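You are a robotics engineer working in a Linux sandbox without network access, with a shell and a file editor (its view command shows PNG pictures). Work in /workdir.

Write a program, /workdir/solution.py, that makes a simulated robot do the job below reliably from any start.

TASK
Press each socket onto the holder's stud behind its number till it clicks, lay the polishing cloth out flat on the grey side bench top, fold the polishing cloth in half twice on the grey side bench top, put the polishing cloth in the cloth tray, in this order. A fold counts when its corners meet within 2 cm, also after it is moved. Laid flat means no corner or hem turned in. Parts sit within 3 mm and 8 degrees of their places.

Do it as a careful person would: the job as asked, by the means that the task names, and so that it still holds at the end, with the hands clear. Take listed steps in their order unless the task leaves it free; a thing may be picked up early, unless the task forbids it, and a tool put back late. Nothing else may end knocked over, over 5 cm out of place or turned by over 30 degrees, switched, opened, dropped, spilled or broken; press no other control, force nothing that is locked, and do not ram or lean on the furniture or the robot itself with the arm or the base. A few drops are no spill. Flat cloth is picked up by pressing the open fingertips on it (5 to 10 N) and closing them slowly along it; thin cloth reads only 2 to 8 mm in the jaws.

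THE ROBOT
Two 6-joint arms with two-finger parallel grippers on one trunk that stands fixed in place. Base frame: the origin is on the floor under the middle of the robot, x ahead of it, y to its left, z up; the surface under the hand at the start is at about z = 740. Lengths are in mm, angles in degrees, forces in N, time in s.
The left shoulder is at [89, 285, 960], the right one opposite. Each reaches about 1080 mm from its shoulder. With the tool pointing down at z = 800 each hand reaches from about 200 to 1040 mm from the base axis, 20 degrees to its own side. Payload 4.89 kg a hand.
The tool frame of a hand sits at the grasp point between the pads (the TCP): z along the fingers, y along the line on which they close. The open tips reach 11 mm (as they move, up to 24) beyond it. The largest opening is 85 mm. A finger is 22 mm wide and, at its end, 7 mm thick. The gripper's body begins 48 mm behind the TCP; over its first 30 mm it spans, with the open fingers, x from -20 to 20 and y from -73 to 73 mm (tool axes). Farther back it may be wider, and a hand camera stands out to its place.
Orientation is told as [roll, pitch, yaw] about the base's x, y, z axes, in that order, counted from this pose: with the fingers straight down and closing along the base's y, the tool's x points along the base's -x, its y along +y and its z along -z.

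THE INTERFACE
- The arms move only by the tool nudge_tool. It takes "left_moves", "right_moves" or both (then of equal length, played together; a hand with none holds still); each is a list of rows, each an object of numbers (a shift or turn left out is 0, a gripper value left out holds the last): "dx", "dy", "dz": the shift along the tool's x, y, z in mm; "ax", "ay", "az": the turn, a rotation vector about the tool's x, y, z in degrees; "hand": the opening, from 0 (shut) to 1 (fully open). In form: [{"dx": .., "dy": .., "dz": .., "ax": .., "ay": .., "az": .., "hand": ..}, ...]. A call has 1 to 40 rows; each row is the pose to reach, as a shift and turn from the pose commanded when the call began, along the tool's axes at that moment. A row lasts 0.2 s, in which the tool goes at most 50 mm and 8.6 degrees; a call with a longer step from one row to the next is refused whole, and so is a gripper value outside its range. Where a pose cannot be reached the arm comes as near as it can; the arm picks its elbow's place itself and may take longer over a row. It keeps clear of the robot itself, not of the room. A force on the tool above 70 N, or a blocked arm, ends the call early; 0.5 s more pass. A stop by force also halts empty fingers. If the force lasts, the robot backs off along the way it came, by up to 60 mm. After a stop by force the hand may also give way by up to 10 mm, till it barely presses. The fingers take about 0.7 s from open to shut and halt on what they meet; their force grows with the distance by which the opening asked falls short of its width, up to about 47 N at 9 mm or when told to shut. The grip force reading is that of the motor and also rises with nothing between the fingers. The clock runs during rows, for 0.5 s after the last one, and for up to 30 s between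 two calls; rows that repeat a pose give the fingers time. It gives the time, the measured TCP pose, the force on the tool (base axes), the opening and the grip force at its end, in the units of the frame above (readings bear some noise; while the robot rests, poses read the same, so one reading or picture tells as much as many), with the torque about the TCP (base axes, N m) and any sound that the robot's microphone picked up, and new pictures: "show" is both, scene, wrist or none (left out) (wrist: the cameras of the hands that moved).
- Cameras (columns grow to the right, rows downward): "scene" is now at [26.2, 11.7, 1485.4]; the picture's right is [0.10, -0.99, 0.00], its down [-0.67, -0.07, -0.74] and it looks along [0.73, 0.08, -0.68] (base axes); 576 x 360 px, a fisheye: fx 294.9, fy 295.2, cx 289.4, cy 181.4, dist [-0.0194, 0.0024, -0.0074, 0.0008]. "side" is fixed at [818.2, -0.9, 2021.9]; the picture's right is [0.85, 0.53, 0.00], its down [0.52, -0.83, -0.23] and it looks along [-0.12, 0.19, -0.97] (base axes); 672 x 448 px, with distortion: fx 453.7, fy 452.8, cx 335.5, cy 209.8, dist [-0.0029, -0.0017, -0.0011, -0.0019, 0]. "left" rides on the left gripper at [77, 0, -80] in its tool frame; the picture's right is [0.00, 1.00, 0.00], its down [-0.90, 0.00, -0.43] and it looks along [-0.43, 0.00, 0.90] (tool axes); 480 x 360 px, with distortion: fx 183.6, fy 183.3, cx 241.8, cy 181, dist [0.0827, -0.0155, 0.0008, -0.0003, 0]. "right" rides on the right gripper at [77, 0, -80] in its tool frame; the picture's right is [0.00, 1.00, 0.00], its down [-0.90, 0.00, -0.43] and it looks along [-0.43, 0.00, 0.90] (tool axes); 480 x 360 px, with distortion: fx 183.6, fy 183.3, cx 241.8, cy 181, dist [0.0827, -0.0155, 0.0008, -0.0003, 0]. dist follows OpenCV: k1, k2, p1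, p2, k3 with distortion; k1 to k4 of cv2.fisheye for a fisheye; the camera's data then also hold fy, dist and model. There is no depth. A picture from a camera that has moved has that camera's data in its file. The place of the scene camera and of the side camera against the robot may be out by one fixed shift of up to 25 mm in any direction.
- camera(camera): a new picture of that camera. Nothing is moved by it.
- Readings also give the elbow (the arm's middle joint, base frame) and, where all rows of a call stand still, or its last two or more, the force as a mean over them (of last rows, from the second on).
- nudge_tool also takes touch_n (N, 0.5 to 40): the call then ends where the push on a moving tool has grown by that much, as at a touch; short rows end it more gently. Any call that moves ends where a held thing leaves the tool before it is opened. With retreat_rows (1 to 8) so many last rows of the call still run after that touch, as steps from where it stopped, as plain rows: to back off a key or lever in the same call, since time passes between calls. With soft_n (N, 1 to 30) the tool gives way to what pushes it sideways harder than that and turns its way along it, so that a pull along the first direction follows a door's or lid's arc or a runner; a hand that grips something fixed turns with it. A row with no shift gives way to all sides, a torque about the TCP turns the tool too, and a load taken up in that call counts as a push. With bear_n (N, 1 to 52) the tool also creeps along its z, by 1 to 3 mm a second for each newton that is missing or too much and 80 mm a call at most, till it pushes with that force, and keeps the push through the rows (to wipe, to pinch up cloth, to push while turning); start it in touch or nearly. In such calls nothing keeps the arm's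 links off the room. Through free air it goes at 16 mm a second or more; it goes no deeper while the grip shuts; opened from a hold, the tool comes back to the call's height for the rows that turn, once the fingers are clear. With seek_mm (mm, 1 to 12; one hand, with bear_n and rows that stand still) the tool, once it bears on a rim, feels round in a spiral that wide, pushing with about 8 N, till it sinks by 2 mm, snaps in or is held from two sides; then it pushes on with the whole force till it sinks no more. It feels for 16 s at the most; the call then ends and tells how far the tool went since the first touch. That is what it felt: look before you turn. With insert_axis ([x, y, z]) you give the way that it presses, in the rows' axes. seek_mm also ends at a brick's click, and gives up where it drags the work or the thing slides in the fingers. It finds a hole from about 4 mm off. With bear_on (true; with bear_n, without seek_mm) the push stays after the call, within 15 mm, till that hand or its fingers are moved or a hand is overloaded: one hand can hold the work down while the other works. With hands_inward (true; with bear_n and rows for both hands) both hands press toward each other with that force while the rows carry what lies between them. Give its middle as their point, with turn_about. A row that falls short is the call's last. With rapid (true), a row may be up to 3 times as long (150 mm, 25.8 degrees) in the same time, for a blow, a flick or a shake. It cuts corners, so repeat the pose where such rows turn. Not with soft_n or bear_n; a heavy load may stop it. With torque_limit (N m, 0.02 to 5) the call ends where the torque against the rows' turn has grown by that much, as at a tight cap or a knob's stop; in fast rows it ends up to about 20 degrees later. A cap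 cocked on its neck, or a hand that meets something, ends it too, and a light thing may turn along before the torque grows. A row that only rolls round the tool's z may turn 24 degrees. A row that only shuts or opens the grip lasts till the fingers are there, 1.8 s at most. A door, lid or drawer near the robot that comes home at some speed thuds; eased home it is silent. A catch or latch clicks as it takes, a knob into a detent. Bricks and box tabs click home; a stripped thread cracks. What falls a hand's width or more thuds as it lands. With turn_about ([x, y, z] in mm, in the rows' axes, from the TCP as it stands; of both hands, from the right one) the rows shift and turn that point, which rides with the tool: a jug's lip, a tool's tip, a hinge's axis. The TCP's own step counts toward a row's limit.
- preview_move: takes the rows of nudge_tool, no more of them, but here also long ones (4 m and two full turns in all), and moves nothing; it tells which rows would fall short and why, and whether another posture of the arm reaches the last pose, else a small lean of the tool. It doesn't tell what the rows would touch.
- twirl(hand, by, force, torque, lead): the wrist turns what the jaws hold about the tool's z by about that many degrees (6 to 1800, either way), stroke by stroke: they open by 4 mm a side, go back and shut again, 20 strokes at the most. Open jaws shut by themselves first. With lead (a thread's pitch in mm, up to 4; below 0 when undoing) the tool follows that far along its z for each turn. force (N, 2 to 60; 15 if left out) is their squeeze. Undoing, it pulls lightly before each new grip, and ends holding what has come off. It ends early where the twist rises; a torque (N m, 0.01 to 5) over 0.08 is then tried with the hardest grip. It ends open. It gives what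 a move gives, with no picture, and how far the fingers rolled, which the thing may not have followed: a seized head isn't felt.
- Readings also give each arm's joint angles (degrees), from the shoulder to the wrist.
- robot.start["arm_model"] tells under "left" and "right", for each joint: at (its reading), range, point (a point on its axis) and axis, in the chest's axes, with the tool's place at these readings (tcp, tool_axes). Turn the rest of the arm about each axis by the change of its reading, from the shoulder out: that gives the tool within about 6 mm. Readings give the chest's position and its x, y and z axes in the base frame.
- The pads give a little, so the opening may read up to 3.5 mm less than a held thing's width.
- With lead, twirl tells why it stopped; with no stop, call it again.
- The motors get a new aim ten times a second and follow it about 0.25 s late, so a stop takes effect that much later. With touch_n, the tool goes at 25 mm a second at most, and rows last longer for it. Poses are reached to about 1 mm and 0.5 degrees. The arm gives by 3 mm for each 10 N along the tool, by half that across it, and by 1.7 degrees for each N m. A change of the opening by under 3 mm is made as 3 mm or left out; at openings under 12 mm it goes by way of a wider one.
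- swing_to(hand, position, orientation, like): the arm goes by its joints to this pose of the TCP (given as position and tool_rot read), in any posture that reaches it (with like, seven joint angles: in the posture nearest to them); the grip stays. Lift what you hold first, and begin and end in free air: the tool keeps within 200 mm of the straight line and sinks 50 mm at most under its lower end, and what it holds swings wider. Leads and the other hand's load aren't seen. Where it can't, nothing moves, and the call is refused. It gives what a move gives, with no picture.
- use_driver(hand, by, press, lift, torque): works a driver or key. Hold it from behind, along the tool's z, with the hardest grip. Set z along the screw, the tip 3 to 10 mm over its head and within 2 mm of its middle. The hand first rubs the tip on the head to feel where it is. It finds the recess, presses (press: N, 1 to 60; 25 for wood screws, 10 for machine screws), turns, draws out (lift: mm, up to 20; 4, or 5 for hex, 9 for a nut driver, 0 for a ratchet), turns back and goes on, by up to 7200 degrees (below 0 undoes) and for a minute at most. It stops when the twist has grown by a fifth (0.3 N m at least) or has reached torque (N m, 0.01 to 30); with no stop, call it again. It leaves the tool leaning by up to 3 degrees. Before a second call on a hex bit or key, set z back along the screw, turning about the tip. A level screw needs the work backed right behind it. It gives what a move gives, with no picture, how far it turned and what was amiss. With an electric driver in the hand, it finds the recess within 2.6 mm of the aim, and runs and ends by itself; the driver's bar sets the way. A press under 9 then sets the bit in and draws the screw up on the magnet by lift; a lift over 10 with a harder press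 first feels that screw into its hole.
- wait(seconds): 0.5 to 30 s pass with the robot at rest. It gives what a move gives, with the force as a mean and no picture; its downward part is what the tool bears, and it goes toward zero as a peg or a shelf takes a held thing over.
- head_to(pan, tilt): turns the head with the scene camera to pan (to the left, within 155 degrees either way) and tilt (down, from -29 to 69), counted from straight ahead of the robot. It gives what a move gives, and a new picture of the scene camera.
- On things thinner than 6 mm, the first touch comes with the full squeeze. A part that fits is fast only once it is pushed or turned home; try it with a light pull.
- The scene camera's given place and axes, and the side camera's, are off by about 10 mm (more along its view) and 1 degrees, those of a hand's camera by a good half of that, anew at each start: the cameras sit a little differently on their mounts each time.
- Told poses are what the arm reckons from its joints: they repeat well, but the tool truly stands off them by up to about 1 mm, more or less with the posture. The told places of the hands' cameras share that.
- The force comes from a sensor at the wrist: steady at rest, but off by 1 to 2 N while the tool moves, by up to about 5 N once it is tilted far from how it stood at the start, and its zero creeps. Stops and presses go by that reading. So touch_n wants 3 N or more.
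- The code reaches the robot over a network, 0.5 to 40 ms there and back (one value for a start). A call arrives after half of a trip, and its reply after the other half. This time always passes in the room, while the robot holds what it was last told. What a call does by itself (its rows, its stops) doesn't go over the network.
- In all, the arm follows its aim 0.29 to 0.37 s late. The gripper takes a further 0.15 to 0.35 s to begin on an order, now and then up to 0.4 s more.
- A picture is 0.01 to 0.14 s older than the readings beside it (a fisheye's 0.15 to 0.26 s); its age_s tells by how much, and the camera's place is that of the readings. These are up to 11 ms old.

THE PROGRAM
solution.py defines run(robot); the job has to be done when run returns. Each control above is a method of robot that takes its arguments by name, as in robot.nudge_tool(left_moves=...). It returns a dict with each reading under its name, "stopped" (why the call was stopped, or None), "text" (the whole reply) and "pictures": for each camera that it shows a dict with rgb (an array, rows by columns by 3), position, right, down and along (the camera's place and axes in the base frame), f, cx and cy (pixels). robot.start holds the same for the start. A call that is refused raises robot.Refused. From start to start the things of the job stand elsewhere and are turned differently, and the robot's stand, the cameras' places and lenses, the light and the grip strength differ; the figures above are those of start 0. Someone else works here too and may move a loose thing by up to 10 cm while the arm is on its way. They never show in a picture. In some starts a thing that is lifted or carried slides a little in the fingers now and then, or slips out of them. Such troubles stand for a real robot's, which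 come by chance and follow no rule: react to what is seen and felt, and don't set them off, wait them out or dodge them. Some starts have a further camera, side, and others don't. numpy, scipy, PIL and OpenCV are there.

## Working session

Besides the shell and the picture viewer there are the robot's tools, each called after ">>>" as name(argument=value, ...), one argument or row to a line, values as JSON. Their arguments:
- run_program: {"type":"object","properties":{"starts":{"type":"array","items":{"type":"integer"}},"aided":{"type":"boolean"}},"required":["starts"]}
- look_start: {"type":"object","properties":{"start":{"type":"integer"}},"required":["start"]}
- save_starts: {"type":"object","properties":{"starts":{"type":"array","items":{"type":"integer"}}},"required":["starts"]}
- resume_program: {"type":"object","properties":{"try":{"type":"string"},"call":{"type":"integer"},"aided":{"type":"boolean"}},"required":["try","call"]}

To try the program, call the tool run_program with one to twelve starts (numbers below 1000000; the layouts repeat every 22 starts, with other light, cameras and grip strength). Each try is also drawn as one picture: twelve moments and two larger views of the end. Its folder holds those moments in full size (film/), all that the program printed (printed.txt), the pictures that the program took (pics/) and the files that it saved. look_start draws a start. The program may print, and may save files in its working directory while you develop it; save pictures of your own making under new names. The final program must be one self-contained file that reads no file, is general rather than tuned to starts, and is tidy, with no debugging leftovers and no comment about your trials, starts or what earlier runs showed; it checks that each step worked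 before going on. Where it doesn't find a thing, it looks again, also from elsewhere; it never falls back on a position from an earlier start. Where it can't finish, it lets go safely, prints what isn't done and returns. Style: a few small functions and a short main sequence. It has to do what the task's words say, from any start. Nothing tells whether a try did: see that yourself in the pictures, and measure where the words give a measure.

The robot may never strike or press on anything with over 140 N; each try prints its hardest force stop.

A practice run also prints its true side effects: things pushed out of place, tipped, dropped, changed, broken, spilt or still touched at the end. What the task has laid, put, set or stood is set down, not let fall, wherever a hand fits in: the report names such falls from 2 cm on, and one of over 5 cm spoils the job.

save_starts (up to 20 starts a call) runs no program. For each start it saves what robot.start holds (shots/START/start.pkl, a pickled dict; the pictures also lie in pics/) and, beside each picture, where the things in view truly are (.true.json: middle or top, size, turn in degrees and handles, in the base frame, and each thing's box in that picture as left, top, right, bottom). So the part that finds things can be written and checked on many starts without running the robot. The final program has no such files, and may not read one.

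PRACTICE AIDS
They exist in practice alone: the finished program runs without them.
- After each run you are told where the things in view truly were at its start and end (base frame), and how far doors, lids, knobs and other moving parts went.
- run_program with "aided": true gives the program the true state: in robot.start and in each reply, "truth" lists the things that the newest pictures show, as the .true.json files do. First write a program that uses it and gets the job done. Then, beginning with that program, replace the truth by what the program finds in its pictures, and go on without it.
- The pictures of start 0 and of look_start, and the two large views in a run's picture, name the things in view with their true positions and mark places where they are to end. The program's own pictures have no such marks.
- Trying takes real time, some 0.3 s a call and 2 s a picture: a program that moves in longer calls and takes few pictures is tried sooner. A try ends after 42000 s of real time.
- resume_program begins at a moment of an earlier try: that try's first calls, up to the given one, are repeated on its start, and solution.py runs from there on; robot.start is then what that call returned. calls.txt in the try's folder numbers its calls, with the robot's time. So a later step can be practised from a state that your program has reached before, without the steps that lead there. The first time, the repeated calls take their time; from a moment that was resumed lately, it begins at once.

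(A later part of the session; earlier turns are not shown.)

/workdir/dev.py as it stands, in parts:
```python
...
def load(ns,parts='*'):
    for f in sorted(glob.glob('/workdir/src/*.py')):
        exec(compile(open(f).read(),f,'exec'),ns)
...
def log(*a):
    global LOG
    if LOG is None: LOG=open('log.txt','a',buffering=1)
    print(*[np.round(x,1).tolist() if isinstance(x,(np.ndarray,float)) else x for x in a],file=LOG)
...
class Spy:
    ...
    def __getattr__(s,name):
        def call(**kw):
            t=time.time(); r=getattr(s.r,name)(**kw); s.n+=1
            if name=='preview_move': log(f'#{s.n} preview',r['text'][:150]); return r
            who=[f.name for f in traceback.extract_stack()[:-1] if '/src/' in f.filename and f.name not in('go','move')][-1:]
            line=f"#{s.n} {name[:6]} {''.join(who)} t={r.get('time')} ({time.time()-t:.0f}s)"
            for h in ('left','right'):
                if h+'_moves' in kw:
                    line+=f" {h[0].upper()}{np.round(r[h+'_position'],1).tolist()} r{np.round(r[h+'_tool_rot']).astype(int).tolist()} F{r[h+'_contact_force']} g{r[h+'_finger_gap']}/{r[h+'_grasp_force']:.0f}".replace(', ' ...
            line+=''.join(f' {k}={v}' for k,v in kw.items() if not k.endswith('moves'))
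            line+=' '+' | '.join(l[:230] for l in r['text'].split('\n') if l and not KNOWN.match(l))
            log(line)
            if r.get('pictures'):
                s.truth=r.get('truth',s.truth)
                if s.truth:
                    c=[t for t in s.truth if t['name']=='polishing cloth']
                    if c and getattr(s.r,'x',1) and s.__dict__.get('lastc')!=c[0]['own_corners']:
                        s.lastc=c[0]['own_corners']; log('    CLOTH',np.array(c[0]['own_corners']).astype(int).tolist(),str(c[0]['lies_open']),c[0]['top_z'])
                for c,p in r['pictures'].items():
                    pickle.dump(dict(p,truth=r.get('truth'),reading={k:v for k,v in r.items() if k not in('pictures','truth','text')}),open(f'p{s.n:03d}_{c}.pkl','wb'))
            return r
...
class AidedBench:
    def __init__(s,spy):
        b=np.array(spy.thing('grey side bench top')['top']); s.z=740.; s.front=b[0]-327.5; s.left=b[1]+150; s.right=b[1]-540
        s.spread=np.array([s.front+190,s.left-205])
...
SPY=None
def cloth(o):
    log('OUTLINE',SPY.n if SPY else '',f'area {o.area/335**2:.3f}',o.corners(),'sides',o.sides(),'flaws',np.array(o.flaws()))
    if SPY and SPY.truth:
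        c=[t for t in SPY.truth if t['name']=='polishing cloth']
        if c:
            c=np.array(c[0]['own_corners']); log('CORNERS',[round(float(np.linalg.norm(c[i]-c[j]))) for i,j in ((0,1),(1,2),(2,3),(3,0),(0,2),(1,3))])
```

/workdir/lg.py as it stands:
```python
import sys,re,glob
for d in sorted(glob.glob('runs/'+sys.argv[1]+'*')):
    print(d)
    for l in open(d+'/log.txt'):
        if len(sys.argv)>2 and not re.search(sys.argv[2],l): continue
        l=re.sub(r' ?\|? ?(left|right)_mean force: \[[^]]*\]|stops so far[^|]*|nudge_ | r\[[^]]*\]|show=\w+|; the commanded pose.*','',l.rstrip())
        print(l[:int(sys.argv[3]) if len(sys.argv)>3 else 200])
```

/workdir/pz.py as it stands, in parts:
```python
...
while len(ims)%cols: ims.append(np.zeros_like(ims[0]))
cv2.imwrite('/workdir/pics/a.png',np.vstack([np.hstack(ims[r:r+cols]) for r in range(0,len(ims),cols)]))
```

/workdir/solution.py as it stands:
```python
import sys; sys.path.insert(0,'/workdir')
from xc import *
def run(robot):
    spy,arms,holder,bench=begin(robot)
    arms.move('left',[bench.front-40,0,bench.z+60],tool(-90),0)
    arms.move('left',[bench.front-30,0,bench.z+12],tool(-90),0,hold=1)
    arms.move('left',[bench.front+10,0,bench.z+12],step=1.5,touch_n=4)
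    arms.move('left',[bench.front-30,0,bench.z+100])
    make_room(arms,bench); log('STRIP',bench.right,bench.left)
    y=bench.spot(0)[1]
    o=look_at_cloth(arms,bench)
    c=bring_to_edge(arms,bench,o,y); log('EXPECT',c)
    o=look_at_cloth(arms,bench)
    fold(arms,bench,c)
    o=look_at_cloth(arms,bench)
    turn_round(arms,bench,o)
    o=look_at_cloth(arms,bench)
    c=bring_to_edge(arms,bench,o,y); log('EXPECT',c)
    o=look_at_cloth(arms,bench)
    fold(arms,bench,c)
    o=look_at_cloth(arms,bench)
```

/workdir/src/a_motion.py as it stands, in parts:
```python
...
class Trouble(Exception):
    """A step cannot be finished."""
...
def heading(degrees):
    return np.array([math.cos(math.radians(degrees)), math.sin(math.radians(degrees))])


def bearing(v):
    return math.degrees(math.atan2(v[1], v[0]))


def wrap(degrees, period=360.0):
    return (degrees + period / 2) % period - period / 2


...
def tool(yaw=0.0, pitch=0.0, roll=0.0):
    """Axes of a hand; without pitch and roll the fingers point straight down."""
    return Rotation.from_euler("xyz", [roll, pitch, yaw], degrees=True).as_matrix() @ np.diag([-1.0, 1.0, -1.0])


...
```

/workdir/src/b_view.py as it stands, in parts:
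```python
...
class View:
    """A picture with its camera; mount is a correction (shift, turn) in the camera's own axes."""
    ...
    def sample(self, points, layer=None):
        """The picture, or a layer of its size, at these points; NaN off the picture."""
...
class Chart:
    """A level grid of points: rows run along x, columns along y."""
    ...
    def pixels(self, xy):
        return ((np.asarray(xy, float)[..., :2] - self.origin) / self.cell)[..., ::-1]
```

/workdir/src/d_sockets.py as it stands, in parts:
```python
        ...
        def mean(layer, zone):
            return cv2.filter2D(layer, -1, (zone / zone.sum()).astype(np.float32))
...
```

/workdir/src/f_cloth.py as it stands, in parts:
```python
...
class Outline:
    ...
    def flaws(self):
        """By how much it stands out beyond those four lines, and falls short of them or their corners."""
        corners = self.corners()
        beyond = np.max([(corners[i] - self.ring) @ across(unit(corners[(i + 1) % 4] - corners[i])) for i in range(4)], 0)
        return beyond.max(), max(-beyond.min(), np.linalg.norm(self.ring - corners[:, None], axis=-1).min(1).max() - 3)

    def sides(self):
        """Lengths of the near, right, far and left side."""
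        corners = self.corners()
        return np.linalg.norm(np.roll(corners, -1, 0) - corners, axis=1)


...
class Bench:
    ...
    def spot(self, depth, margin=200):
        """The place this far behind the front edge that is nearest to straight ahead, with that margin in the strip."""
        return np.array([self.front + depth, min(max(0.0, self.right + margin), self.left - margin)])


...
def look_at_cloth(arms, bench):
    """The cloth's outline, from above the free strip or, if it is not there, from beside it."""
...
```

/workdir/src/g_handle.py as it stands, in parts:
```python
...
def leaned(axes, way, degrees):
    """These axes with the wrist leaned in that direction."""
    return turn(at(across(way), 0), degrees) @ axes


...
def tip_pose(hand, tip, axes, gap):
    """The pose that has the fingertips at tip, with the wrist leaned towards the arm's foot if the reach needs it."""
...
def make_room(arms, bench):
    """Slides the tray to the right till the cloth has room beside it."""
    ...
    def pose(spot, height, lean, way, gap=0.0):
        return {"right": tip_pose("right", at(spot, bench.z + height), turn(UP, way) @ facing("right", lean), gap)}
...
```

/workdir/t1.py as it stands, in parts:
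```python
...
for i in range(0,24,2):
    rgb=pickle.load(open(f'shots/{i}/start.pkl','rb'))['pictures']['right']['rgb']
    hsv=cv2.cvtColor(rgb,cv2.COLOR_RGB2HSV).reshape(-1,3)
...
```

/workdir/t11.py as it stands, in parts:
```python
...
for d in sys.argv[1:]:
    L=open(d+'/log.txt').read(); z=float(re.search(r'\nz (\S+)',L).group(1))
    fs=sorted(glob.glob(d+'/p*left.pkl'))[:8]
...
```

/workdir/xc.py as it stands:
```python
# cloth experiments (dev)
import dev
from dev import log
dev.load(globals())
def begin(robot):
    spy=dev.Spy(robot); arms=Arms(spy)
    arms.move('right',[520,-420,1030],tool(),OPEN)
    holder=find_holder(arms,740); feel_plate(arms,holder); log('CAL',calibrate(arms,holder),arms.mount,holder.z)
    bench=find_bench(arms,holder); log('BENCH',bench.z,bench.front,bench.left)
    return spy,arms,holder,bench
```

View /workdir/runs/034_start4/film.png

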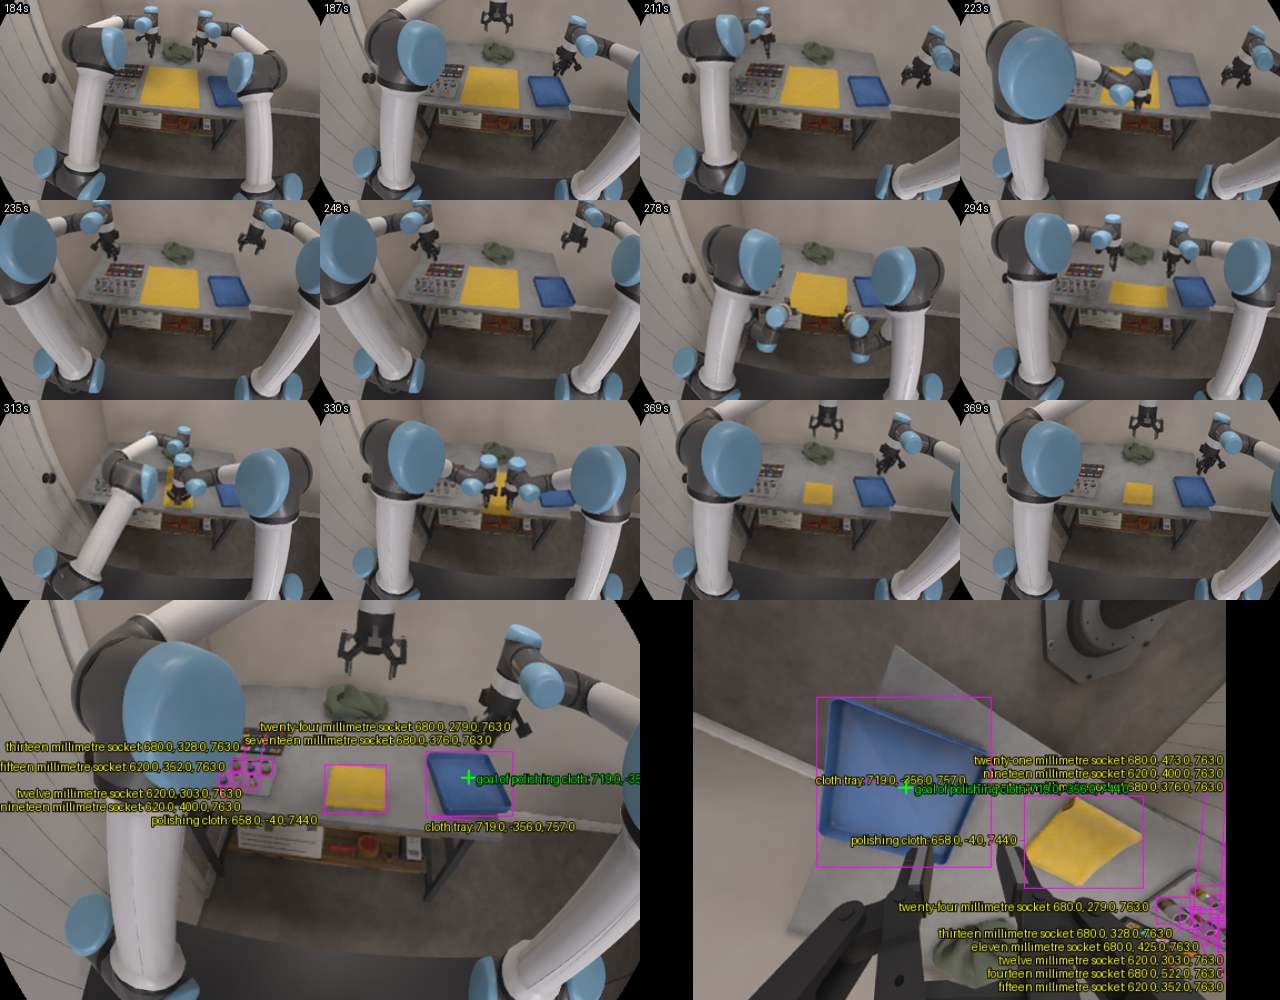

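```bash
cd /workdir && ls runs | tail -22 | tr '\n' ' '; for r in 018 019 020 021; do d=$(ls -d runs/${r}_* | head -1); echo "== $d"; cat $d/solution.py | head -30; done
```

```text
014_start9 015_start5 015_start9 016_start4 017_start4 018_start4 019_start4 020_start4 021_start4 022_start4 023_start4 024_start4 025_start4 026_start4 027_start4 028_start4 029_start4 030_start4 031_start4 032_start4 033_start4 034_start4 == runs/018_start4
import sys; sys.path.insert(0,'/workdir')
from xc import *
def run(robot):
    spy,arms,bench=begin(robot); f=bench.front
    c=corners(spy)[:,:2]; m=c.mean(0)
    W={'left':(c[1],unit(c[1]-m)),'right':(c[2],unit(c[2]-m))}
    def P(s,h): return {k:(at(p+o*s,bench.z+h+23.7),tool(-45 if k=='left' else 45),0) for k,(p,o) in W.items()}
    arms.go([P(-55,100),P(-55,4)],step=25)
    arms.go([P(5,3)],step=10,hold=2,show='both')
    arms.go([P(5,100)],step=25,show='both')
    c=corners(spy)[:,:2]
    l,r=(c[0]+c[1])/2,(c[2]+c[3])/2; e=unit(l-r); out=across(e)
    pinch2(arms,bench,{'left':(l-e*15,out),'right':(r+e*15,out)},44,lean=0)
    l,r=(arms.aim[h][0][:2] for h in HANDS); span=math.dist(l,r); half=np.array([0,span/2-1]); y=bench.spread[1]; x0=(l+r)[0]/2-f
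    arms.go([both(arms,tips((l+r)/2,(l-r)/2,30,bench),0)],step=15,show='wrist')
    assert arms.go([held((f+x,y),half,h,bench,pitched(p)) for x,h,p in ((x0,185,0),(90,185,0))],step=15,hold=4,show='both')
    assert arms.go([held((f+x,y),half,h,bench,pitched(p)) for x,h,p in ((90,155,0),(150,95,0),(230,35,-15),(265,12,-15))],step=12,show='both')
    release(arms,np.array([1,0]))
    c=survey(arms,spy,bench)
== runs/019_start4
import sys; sys.path.insert(0,'/workdir')
from xc import *
def run(robot):
    spy,arms,bench=begin(robot); f=bench.front
    c=corners(spy)[:,:2]
    far,near=(c[1]+c[2])/2,(c[0]+c[3])/2; yaw=bearing(far-near); way=heading(yaw-90)
    arms.go([both(arms,[at(far,900),at(near+[0,-150],900)])])
    fold(arms,bench,[far,near],{'left':tool(yaw),'right':tool(yaw)},(far+near)/2-way*140,way,90)
    c=survey(arms,spy,bench)[:,:2]; report(c)
    far,near=(c[1]+c[2])/2,(c[0]+c[3])/2; yaw=bearing(far-near); way=heading(yaw)
    l=(far+near)/2; r=l+heading(yaw-90)*165
    arms.go([both(arms,[at(l+[0,60],950),at(r+[0,-60],950)],44,{'left':tool(-90),'right':tool(90)})])
    fold(arms,bench,[l,r],{'left':tool(yaw-90),'right':tool(yaw+90)},(l+r)/2-way*130,way,90)
    arms.go([both(arms,[arms.aim['left'][0]+[0,60,50],arms.aim['right'][0]+[0,-120,50]])])
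    c=survey(arms,spy,bench); report(c)
== runs/020_start4
import sys; sys.path.insert(0,'/workdir')
from xc import *
def run(robot):
    spy,arms,bench=begin(robot); f=bench.front
    c=corners(spy)[:,:2]
    far,near=(c[1]+c[2])/2,(c[0]+c[3])/2; yaw=bearing(far-near); way=heading(yaw+90)
    arms.go([both(arms,[at(far+[-80,100],900),at(near+[0,-150],900)])])
    fold(arms,bench,[far,near],{'left':tool(yaw),'right':tool(yaw)},(far+near)/2-way*100,way,100)
    c=survey(arms,spy,bench)[:,:2]; report(c)
    far,near=(c[1]+c[2])/2,(c[0]+c[3])/2; yaw=bearing(far-near); way=heading(yaw)
    r=(far+near)/2; l=r+heading(yaw+90)*165
    arms.go([both(arms,[at(l+[0,60],950),at(r+[0,-60],950)],44,{'left':tool(-90),'right':tool(90)})])
    fold(arms,bench,[l,r],{'left':tool(yaw-90),'right':tool(yaw+90)},(l+r)/2-way*130,way,100)
    arms.go([both(arms,[arms.aim['left'][0]+[0,60,50],arms.aim['right'][0]+[0,-120,50]])])
    c=survey(arms,spy,bench); report(c)
== runs/021_start4
import sys; sys.path.insert(0,'/workdir')
from xc import *
def run(robot):
    spy,arms,bench=begin(robot); f=bench.front
    c=corners(spy)[:,:2]
    far,near=(c[1]+c[2])/2,(c[0]+c[3])/2; yaw=bearing(far-near); way=heading(yaw); inw=heading(yaw+90)
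    r=(c[0]+c[1])/2
    arms.go([both(arms,[at(r+[0,300],1000),at(r+[0,-60],950)],44,{'left':tool(-90),'right':tool(90)})])
    for gap,inset,press,dx in ((64,14,10,0),(44,26,10,-60),(80,20,6,60)):
        log('VARIANT',gap,inset,press)
        pinch2(arms,bench,{'right':(r+inw*inset+way*dx,None)},gap,axes={'right':tool(yaw+90)},press=press)
        p=arms.aim['right'][0]
        arms.move('right',p+[0,0,45],step=15,hold=2,show='wrist')
        arms.move('right',p+[0,0,0],step=15)
        arms.go([{'right':(None,None,g)} for g in np.linspace(0,gap,4)[1:]],bear_n=4)
        arms.move('right',p+[0,0,60],show='wrist')
```

```bash
cd /workdir && python3 lg.py 020 'CLOTH|pinch|relay|OUTL' 170 | head -60; python3 lg.py 022 'CLOTH|relay' 170 | head -14
```

```text
runs/020_start4
    CLOTH [[562, 205, 741], [890, 186, 750], [886, -146, 749], [554, -126, 741]] 1.0 751.0
    CLOTH [[561, 189, 741], [892, 165, 750], [886, -128, 750], [555, -107, 741]] 0.9 763.0
    CLOTH [[562, 183, 741], [892, 157, 750], [885, -123, 750], [554, -103, 741]] 0.9 793.0
    CLOTH [[553, -69, 764], [878, -55, 775], [887, -96, 771], [561, -67, 765]] 0.1 936.0
    CLOTH [[550, 38, 741], [872, 35, 741], [893, 16, 749], [560, 35, 745]] 0.5 765.0
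    CLOTH [[550, 49, 741], [872, 43, 741], [891, 23, 749], [559, 47, 745]] 0.5 753.0
    CLOTH [[566, 44, 743], [859, 50, 741], [878, 31, 749], [590, 34, 744]] 0.5 760.0
    CLOTH [[569, 46, 744], [855, 56, 741], [873, 37, 751], [596, 34, 744]] 0.4 790.0
    CLOTH [[547, 103, 741], [608, 106, 741], [617, 43, 765], [577, 35, 791]] 0.1 933.0
    CLOTH [[652, 91, 752], [677, 93, 751], [696, 34, 745], [725, 22, 742]] 0.3 769.0
    CLOTH [[658, 87, 753], [682, 90, 751], [705, 32, 746], [732, 21, 743]] 0.3 775.0
runs/022_start4
    CLOTH [[553, 219, 741], [874, 193, 752], [869, -129, 758], [542, -114, 741]] 1.0 758.0
    CLOTH [[557, 216, 741], [861, 195, 751], [857, -122, 743], [553, -119, 741]] 1.0 767.0
    CLOTH [[496, 225, 765], [491, 205, 1076], [506, -116, 1066], [513, -106, 760]] 0.1 1083.0
    CLOTH [[548, 213, 741], [852, 204, 762], [868, -116, 752], [557, -122, 741]] 0.9 770.0
    CLOTH [[551, 211, 741], [879, 205, 755], [891, -117, 752], [564, -124, 741]] 1.0 758.0
    CLOTH [[551, 211, 741], [879, 205, 755], [893, -119, 741], [564, -124, 741]] 1.0 755.0
    CLOTH [[551, 193, 741], [880, 186, 754], [892, -103, 741], [562, -104, 741]] 0.9 761.0
    CLOTH [[556, -86, 765], [884, -68, 777], [890, -94, 770], [564, -84, 766]] 0.1 935.0
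    CLOTH [[550, 6, 742], [886, 6, 741], [888, 0, 745], [558, 3, 743]] 0.5 763.0
    CLOTH [[552, 14, 743], [888, 20, 741], [889, 15, 745], [560, 12, 743]] 0.5 755.0
    CLOTH [[562, 20, 743], [880, 29, 741], [871, 15, 743], [578, 13, 743]] 0.5 762.0
    CLOTH [[592, 74, 741], [642, 102, 741], [623, 7, 773], [594, 15, 768]] 0.1 935.0
    CLOTH [[631, 106, 752], [698, 119, 741], [677, 18, 741], [671, 20, 741]] 0.3 785.0
```

```bash
cd /workdir && cat runs/016_start4/solution.py | head -30; python3 lg.py 016 'CLOTH' 170 | head -30; cat runs/017_start4/solution.py | head -30;  python3 lg.py 017 'CLOTH' 170 | head -30; ls shots | tr '\n' ' '
```

```text
import sys; sys.path.insert(0,'/workdir')
from xc import *
def run(robot):
    spy=dev.Spy(robot); spy.start=spy.wait(seconds=0.5); arms=Arms(spy)
    spy.truth=spy.nudge_tool(left_moves=[{}],show='both')['truth']
    bench=dev.AidedBench(spy); log(bench.front,bench.spread)
    c=corners(spy)[:,:2]; e=unit(c[0]-c[3]); out=across(e)
    g=40
    pinch2(arms,bench,{'left':(c[0]-e*16-out*(g/2-5),out),'right':(c[3]+e*16-out*(g/2-5),out)},g)
    l,r=(arms.aim[h][0][:2] for h in HANDS); span=math.dist(l,r); half=np.array([0,span/2-3]); y=bench.spread[1]; f=bench.front
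    ax={'left':tool(-90),'right':tool(90)}
    arms.go([both(arms,tips((l+r)/2,(l-r)/2,30,bench),0)],step=15,hold=1,show='wrist')
    arms.go([both(arms,tips(np.array([f+150,y]),half,250,bench),0,ax),both(arms,tips(np.array([f+300,y]),half,360,bench)),both(arms,tips(np.array([f+400,y]),half,350,bench))],step=25,hold=4,show='both')
    arms.go([both(arms,tips(np.array([f+x,y]),half,h,bench)) for x,h in ((390,310),(270,200),(110,60),(50,20))],step=20,show='both')
    release(arms,np.array([-1,0]))
    c=survey(arms,spy,bench)
runs/016_start4
    CLOTH [[603, 227, 741], [857, 178, 742], [844, -124, 757], [587, -107, 741]] 0.9 761.0
    CLOTH [[619, 224, 741], [846, 181, 742], [832, -126, 754], [603, -104, 741]] 0.8 760.0
    CLOTH [[619, 224, 765], [842, 182, 742], [830, -123, 755], [602, -104, 765]] 0.8 781.0
    CLOTH [[836, 200, 1095], [857, 187, 801], [859, -122, 797], [825, -121, 1087]] 0.1 1110.0
    CLOTH [[851, 201, 1087], [877, 182, 793], [858, -131, 793], [827, -121, 1085]] 0.1 1103.0
    CLOTH [[859, 203, 744], [867, 139, 741], [855, -177, 754], [878, -73, 741]] 0.2 782.0
    CLOTH [[859, 203, 744], [867, 139, 741], [855, -178, 754], [878, -73, 741]] 0.2 782.0
import sys; sys.path.insert(0,'/workdir')
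from xc import *
def run(robot):
    spy,arms,bench=begin(robot)
    c=corners(spy)[:,:2]; e=unit(c[0]-c[3]); out=across(e)
    g=40
    pinch2(arms,bench,{'left':(c[0]-e*16-out*(g/2-5),out),'right':(c[3]+e*16-out*(g/2-5),out)},g)
    l,r=(arms.aim[h][0][:2] for h in HANDS); span=math.dist(l,r); half=np.array([0,span/2-1]); y=bench.spread[1]+10; f=bench.front
    arms.go([both(arms,tips((l+r)/2,(l-r)/2,30,bench),0)],step=15)
    assert arms.go([held((f+x,y),half,h,bench,pitched(p)) for x,h,p in ((150,250,10),(300,340,35),(390,340,45))],step=25,hold=4,show='scene')
    assert arms.go([held((f+x,y),half,h,bench,pitched(p)) for x,h,p in ((385,305,45),(270,200,35),(110,60,25),(50,20,20))],step=20,show='both')
    release(arms,np.array([-1,0]))
    c=survey(arms,spy,bench)
runs/017_start4
    CLOTH [[603, 227, 741], [857, 178, 742], [844, -124, 757], [587, -107, 741]] 0.9 761.0
    CLOTH [[621, 226, 741], [848, 181, 742], [832, -126, 755], [603, -103, 741]] 0.8 760.0
    CLOTH [[926, 216, 1074], [962, 192, 788], [962, -121, 788], [925, -112, 1073]] 0.1 1086.0
    CLOTH [[584, 216, 755], [879, 198, 752], [881, -123, 758], [583, -112, 755]] 0.9 771.0
    CLOTH [[553, 219, 741], [874, 193, 752], [869, -129, 758], [542, -114, 741]] 1.0 758.0
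0 1 10 11 12 13 14 15 16 17 18 19 2 20 21 22 23 3 4 5 6 7 8 9 
```

```bash
cd /workdir && python3 - <<'E'
import pickle,json,glob,cv2,numpy as np,os
import dev; dev.load(globals())
ims=[]
for s in range(22):
    d=f'shots/{s}'
    st=pickle.load(open(d+'/start.pkl','rb'))
    tj=json.load(open(glob.glob(d+'/pics/*scene*.true.json')[0]))
    tj=tj if isinstance(tj,list) else tj.get('things',tj)
    c=[t for t in tj if t['name']=='polishing cloth'][0]; b=[t for t in tj if t['name']=='grey side bench top'][0]
    cc=np.array(c['own_corners']); o=np.array([b['top'][0]-334,b['top'][1],740])
    print(s,b['top'][:2],(cc-o).astype(int).tolist())
    v=View(st['pictures']['scene'])
    ch=Chart(o[:2]+(220,-100),(200,260),745,2.0)
    im=np.nan_to_num(v.sample(ch.points)).astype(np.uint8)[::-1,::-1,::-1].copy()
    for k,p in enumerate(cc):
        px=ch.pixels(p[:2]); q=(int(im.shape[1]-1-px[0]),int(im.shape[0]-1-px[1])); cv2.circle(im,q,3,(0,0,255),-1)
    cv2.putText(im,str(s),(3,14),0,0.5,(0,255,0),1); ims.append(im)
while len(ims)%6: ims.append(ims[0]*0)
cv2.imwrite('pics/a.png',np.vstack([np.hstack(ims[r:r+6]) for r in range(0,len(ims),6)]))
E
```

```text
0 [863.0, 95.0] [[230, 43, 1], [210, -77, 1], [167, -208, 7], [226, -189, 43]]
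1 [913.0, 145.0] [[230, 43, 1], [211, -77, 1], [163, -210, 1], [210, -191, 12]]
2 [863.0, 145.0] [[230, 43, 1], [210, -77, 1], [158, -178, 39], [173, -15, 10]]
3 [863.0, 45.0] [[230, 43, 1], [211, -77, 1], [163, -210, 1], [210, -191, 12]]
4 [863.0, 95.0] [[230, 43, 1], [211, -77, 1], [163, -210, 1], [210, -191, 12]]
5 [913.0, 145.0] [[230, 43, 1], [211, -77, 1], [163, -210, 1], [210, -191, 12]]
6 [813.0, 45.0] [[230, 43, 1], [210, -77, 1], [171, -210, 11], [140, -116, 33]]
7 [863.0, 95.0] [[230, 43, 1], [211, -77, 1], [163, -210, 1], [210, -191, 12]]
8 [813.0, 45.0] [[230, 43, 1], [210, -77, 1], [162, -210, 1], [207, -189, 13]]
9 [863.0, 45.0] [[230, 43, 1], [209, -77, 1], [153, -198, 22], [175, -13, 5]]
10 [813.0, 95.0] [[229, 44, 1], [211, -77, 1], [173, -206, 5], [219, -191, 43]]
11 [863.0, 45.0] [[230, 43, 1], [211, -77, 1], [163, -210, 1], [212, -191, 11]]
12 [863.0, 45.0] [[226, 46, 1], [211, -77, 1], [168, -197, 5], [314, -121, 1]]
13 [863.0, 45.0] [[230, 43, 1], [209, -77, 1], [164, -190, 29], [156, -34, 34]]
14 [813.0, 95.0] [[230, 43, 1], [211, -77, 1], [163, -210, 1], [210, -191, 12]]
15 [763.0, 45.0] [[230, 43, 1], [211, -77, 1], [163, -210, 1], [210, -191, 12]]
16 [813.0, 145.0] [[230, 43, 1], [211, -77, 1], [159, -196, 9], [177, -170, 16]]
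17 [863.0, 95.0] [[230, 43, 1], [211, -77, 1], [163, -210, 1], [210, -191, 12]]
18 [863.0, 45.0] [[230, 44, 1], [211, -77, 1], [163, -210, 1], [210, -190, 12]]
19 [763.0, 95.0] [[230, 43, 1], [211, -77, 1], [163, -210, 1], [210, -191, 12]]
20 [863.0, 45.0] [[230, 43, 1], [211, -77, 1], [163, -210, 1], [210, -191, 12]]
21 [863.0, 45.0] [[230, 43, 1], [211, -77, 1], [163, -210, 1], [210, -191, 12]]
```

View /workdir/pics/a.png

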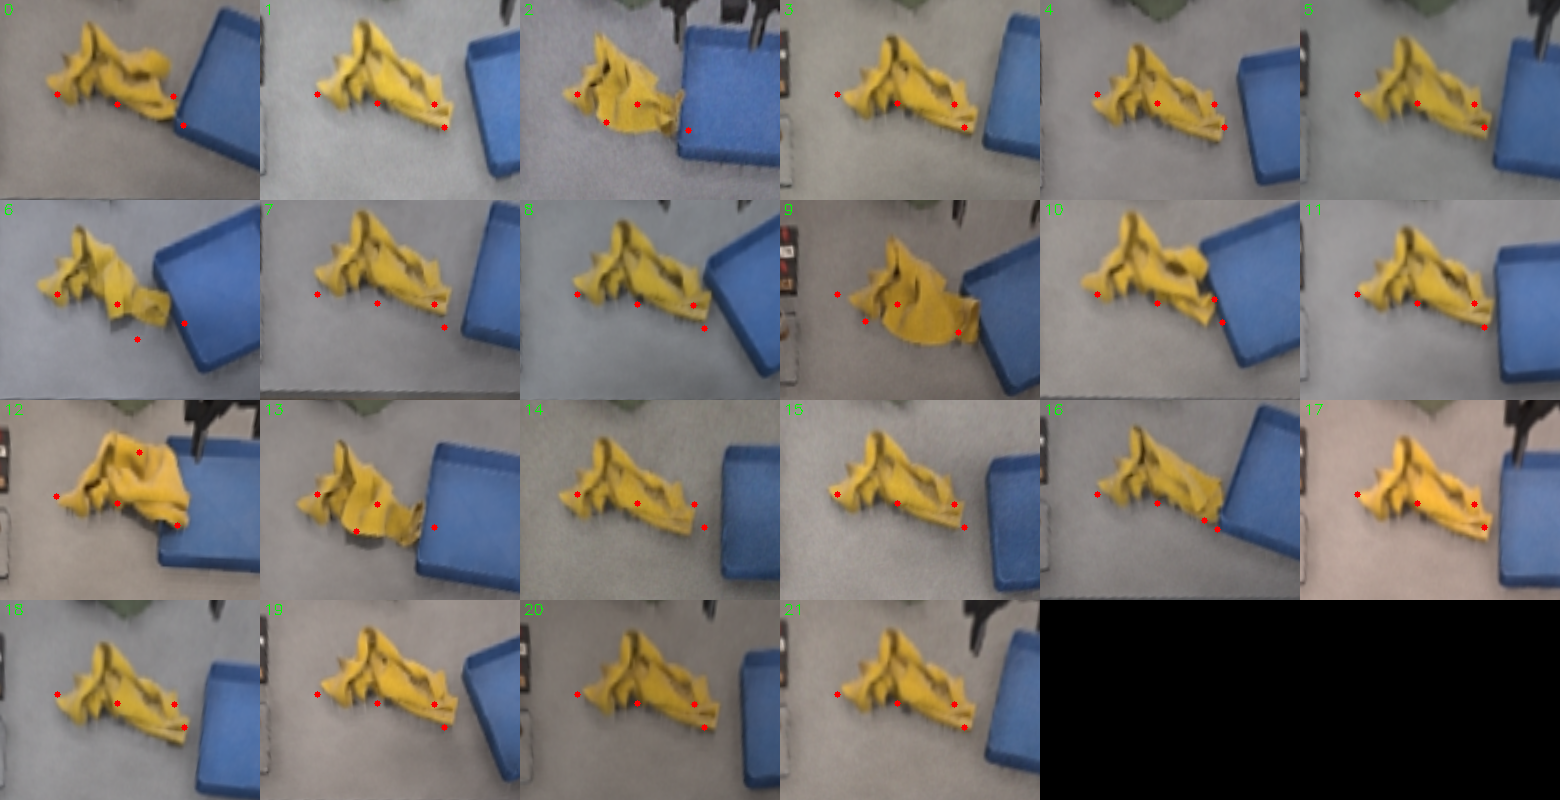

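```bash
cd /workdir && cat > src/h_spread.py <<'E'


# ---------------------------------------------------------------- spreading the cloth

def pinching(bench, spots, outline, height):
    """Poses above {hand: spot} that close across the line between the spots, the outer finger a little lower."""
    yaw = wrap(bearing(spots["left"] - spots["right"]) - 90)
    outward = heading(yaw) * np.sign(heading(yaw) @ (spots["left"] - outline.middle))
    return {hand: tip_pose(hand, at(spot, bench.z + height), leaned(tool(hand_yaw(hand, yaw) + yaw), -outward, 3), 40) for hand, spot in spots.items()}


def hand_yaw(hand, swing):
    """The yaw at which a hand closes along x and from which it can swing that far."""
    return -90 * SIDES[hand] if swing * SIDES[hand] > -45 else 90 * SIDES[hand]


def choose_spots(arms, bench, outline, tried):
    """Where to pinch: the two tips that look most like neighbouring corners, leaving out pairs like those tried."""
    tips = [(place - 22 * outward, math.exp(-((angle - 80) / 35) ** 2)) for place, angle, outward in outline.tips(widest=150)]
    tips = [(spot, square) for spot, square in tips if spot[0] > bench.front + 12]
    nearest = min([spot[0] for spot, _ in tips], default=0)
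    def worth(pair):
        (left, one), (right, other) = pair
        over = math.dist(left, right) - (SIDE - 32)
        again = sum(max(min(math.dist(spot, old) for old in olds) for spot in (left, right)) < 45 for olds in tried)
        return (one + other + 2 * math.exp(-(over / (25 if over > 0 else 90)) ** 2) + 0.6 * math.exp(-(min(left[0], right[0]) - nearest) / 40)
                - abs(wrap(bearing(left - right) - 90)) / 300 - 2 * again)
    pairs = [pair for pair in itertools.permutations(tips, 2) if pair[0][0][1] > pair[1][0][1] - 30 and math.dist(pair[0][0], pair[1][0]) > 110]
    for pair in sorted(pairs, key=worth, reverse=True):
        spots = {hand: spot for hand, (spot, _) in zip(HANDS, pair)}
        low = pinching(bench, spots, outline, 0)
        if all(axes[2, 2] < -0.99 for _, axes, _ in low.values()) and arms.can([pinching(bench, spots, outline, 120), low]):
            dev.chosen(spots,pair,worth(pair))
            return spots
    return None


def holding(arms, hands):
    return [hand for hand in hands if 0.5 < arms.gap(hand) < 25]


def pinch(arms, bench, spots, outline):
    """Presses the open fingertips on the cloth, closes them along it and lifts it a little. True if both hands have it."""
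    arms.go([pinching(bench, spots, outline, height) for height in (120, 10)], step=30)
    arms.go([dict.fromkeys(spots, (None, None, 40))], hold=5, bear_n=8)
    arms.go([dict.fromkeys(spots, (None, None, gap)) for gap in (30, 20, 10, 0)], bear_n=8)
    arms.go([{hand: (arms.aim[hand][0] + 25 * UP, None, 0) for hand in spots}], step=12)
    return len(holding(arms, spots)) == 2


def lay_out(arms, bench, spots):
    """Lifts the pinched cloth till it hangs, draws it taut, and lays it out over the front edge. Gives where it was let go."""
    start, swing = np.mean(list(spots.values()), 0), wrap(bearing(spots["left"] - spots["right"]) - 90)
    span, front = math.dist(*spots.values()) - 4, bench.spot(-40)
    def poses(middle, height, span, yaw=0.0, gap=0.0):
        return {hand: tip_pose(hand, at(middle + SIDES[hand] * span / 2 * heading(yaw + 90), bench.z + height), tool(hand_yaw(hand, swing) + yaw), gap)
                for hand in HANDS}
    arms.go([poses(start + share * (bench.spot(60) - start), 130 + 230 * share, span, swing * (1 - share)) for share in np.linspace(0, 1, 6)], step=30, hold=1)
    widest = 2 * min(bench.left - front[1], front[1] - bench.right) - 20
    arms.go([poses(bench.spot(60), 360, widest)], step=3, touch_n=3)
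    span = arms.pose("left")[0][1] - arms.pose("right")[0][1] - 6
    dev.log('SPAN',span,holding(arms,HANDS))
    for legs, step in ((((0, 330), (0, 250)), 25), (((90, 240), (280, 50), (362, 16)), 20)):
        for _ in range(3):
            if arms.go([poses(front + (x, 0), height, span) for x, height in legs], step=step, hold=1, show='scene'):
                break
    arms.go([poses(front + (377, 0), 18, span, 0, 30)], hold=1)
    arms.go([poses(front + (385, 0), 120, span, 0, 30)], step=25)
    return [front + (362, side * span / 2) for side in (1, -1)]


def lies_flat(bench, outline, slack):
    return (outline.area > 0.955 * SIDE ** 2 and max(outline.flaws()) < slack and np.abs(outline.sides() - SIDE).max() < 15
            and outline.ring[:, 0].min() > bench.front)


def spread(arms, bench):
    """Lays the cloth out again and again, each time by its likeliest two corners, till it lies flat. Gives its outline."""
    tried = []
    for count in range(7):
        outline = look_at_cloth(arms, bench)
        if lies_flat(bench, outline, 7 + count / 2):
            return outline
        spots = choose_spots(arms, bench, outline, tried)
        if spots is None:
            raise Trouble("no hold on the cloth was found")
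        if pinch(arms, bench, spots, outline):
            tried = [lay_out(arms, bench, spots)]
        else:
            dev.log('MISSED',holding(arms,HANDS))
            tried.append(list(spots.values()))
            arms.go([{hand: (arms.aim[hand][0] + height * UP, None, gap) for hand in HANDS} for height, gap in ((-15, 0), (-15, 40), (90, 40))], step=25)
    raise Trouble("the cloth does not lie flat")
E
python3 - <<'E'
s=open('/workdir/dev.py').read()
s+='''
def chosen(spots,pair,worth):
    c=np.array([t for t in SPY.truth if t['name']=='polishing cloth'][0]['own_corners'])[:,:2] if SPY.truth else np.zeros((4,2))
    log('CHOSEN',*[f"{h} {np.round(p).tolist()} sq{q[1]:.2f} c{np.linalg.norm(c-p,axis=1).argmin()}@{np.linalg.norm(c-p,axis=1).min():.0f}" for (h,p),q in zip(spots.items(),pair)],f'worth {worth:.2f}')
'''
s=s.replace("    log('OUTLINE'","    pickle.dump(o.ring,open(f'o{SPY.n:03d}.ring','wb'))\n    log('OUTLINE'")
open('/workdir/dev.py','w').write(s)
E
cat > solution.py <<'E'
import sys; sys.path.insert(0,'/workdir')
from xc import *
def run(robot):
    spy,arms,holder,bench=begin(robot)
    make_room(arms,bench); log('STRIP',bench.right,bench.left)
    try: spread(arms,bench); log('FLAT')
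    except Trouble as e: log('TROUBLE',e)
E
cat > cl.py <<'E'
# cl.py RUN : rectified outline pictures of each look, one row per start
import sys,glob,pickle,re,cv2,numpy as np,os
import dev; dev.load(globals())
rows=[]; sc=float(sys.argv[2]) if len(sys.argv)>2 else 2.6
for d in sorted(glob.glob('runs/'+sys.argv[1]+'*'),key=lambda d:int(d.split('start')[1])):
    if len(sys.argv)>3 and d.split('start')[1] not in sys.argv[3:]: continue
    L=open(d+'/log.txt').read().split('\n'); front=float([l for l in L if l.startswith('BENCH')][0].split()[2]); ims=[]
    for k,l in enumerate(L):
        if not l.startswith('OUTLINE'): continue
        n=int(l.split()[1]); p=pickle.load(open(glob.glob(f'{d}/p{n:03d}_*.pkl')[0],'rb')); v=View(p)
        ch=Chart((front+180,0),(230,270),742,sc); im=np.nan_to_num(v.sample(ch.points)).astype(np.uint8)[::-1,::-1,::-1].copy()
        P=lambda q:(int(im.shape[1]-1-ch.pixels(q)[0]),int(im.shape[0]-1-ch.pixels(q)[1]))
        c=[t for t in (p['truth'] or []) if t['name']=='polishing cloth']
        for i,q in enumerate(c[0]['own_corners'] if c else []): cv2.putText(im,str(i),tuple(np.add(P(q[:2]),(-3,4)).tolist()),0,0.35,(0,0,255),1)
        for m in L[k+1:]:
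            if m.startswith('OUTLINE'): break
            if m.startswith('CHOSEN'):
                for q in re.findall(r'\[([-\d.]+), ([-\d.]+)\]',m): cv2.circle(im,P(np.array(q,float)),4,(255,0,0),1)
            if m.startswith(('MISSED','SPAN','TROUBLE')): cv2.putText(im,m[:26],(3,im.shape[0]-5),0,0.4,(0,255,0),1)
        cv2.putText(im,f"s{d.split('start')[1]} #{n} {l.split()[3]} {l.split('flaws')[1]}",(3,12),0,0.38,(0,255,0),1); ims.append(im)
    for r in range(0,len(ims),8): rows.append(ims[r:r+8])
w=max(map(len,rows)); cv2.imwrite('pics/a.png',np.vstack([np.hstack(r+[r[0]*0]*(w-len(r))) for r in rows]))
E
```

```text
(no output)
```

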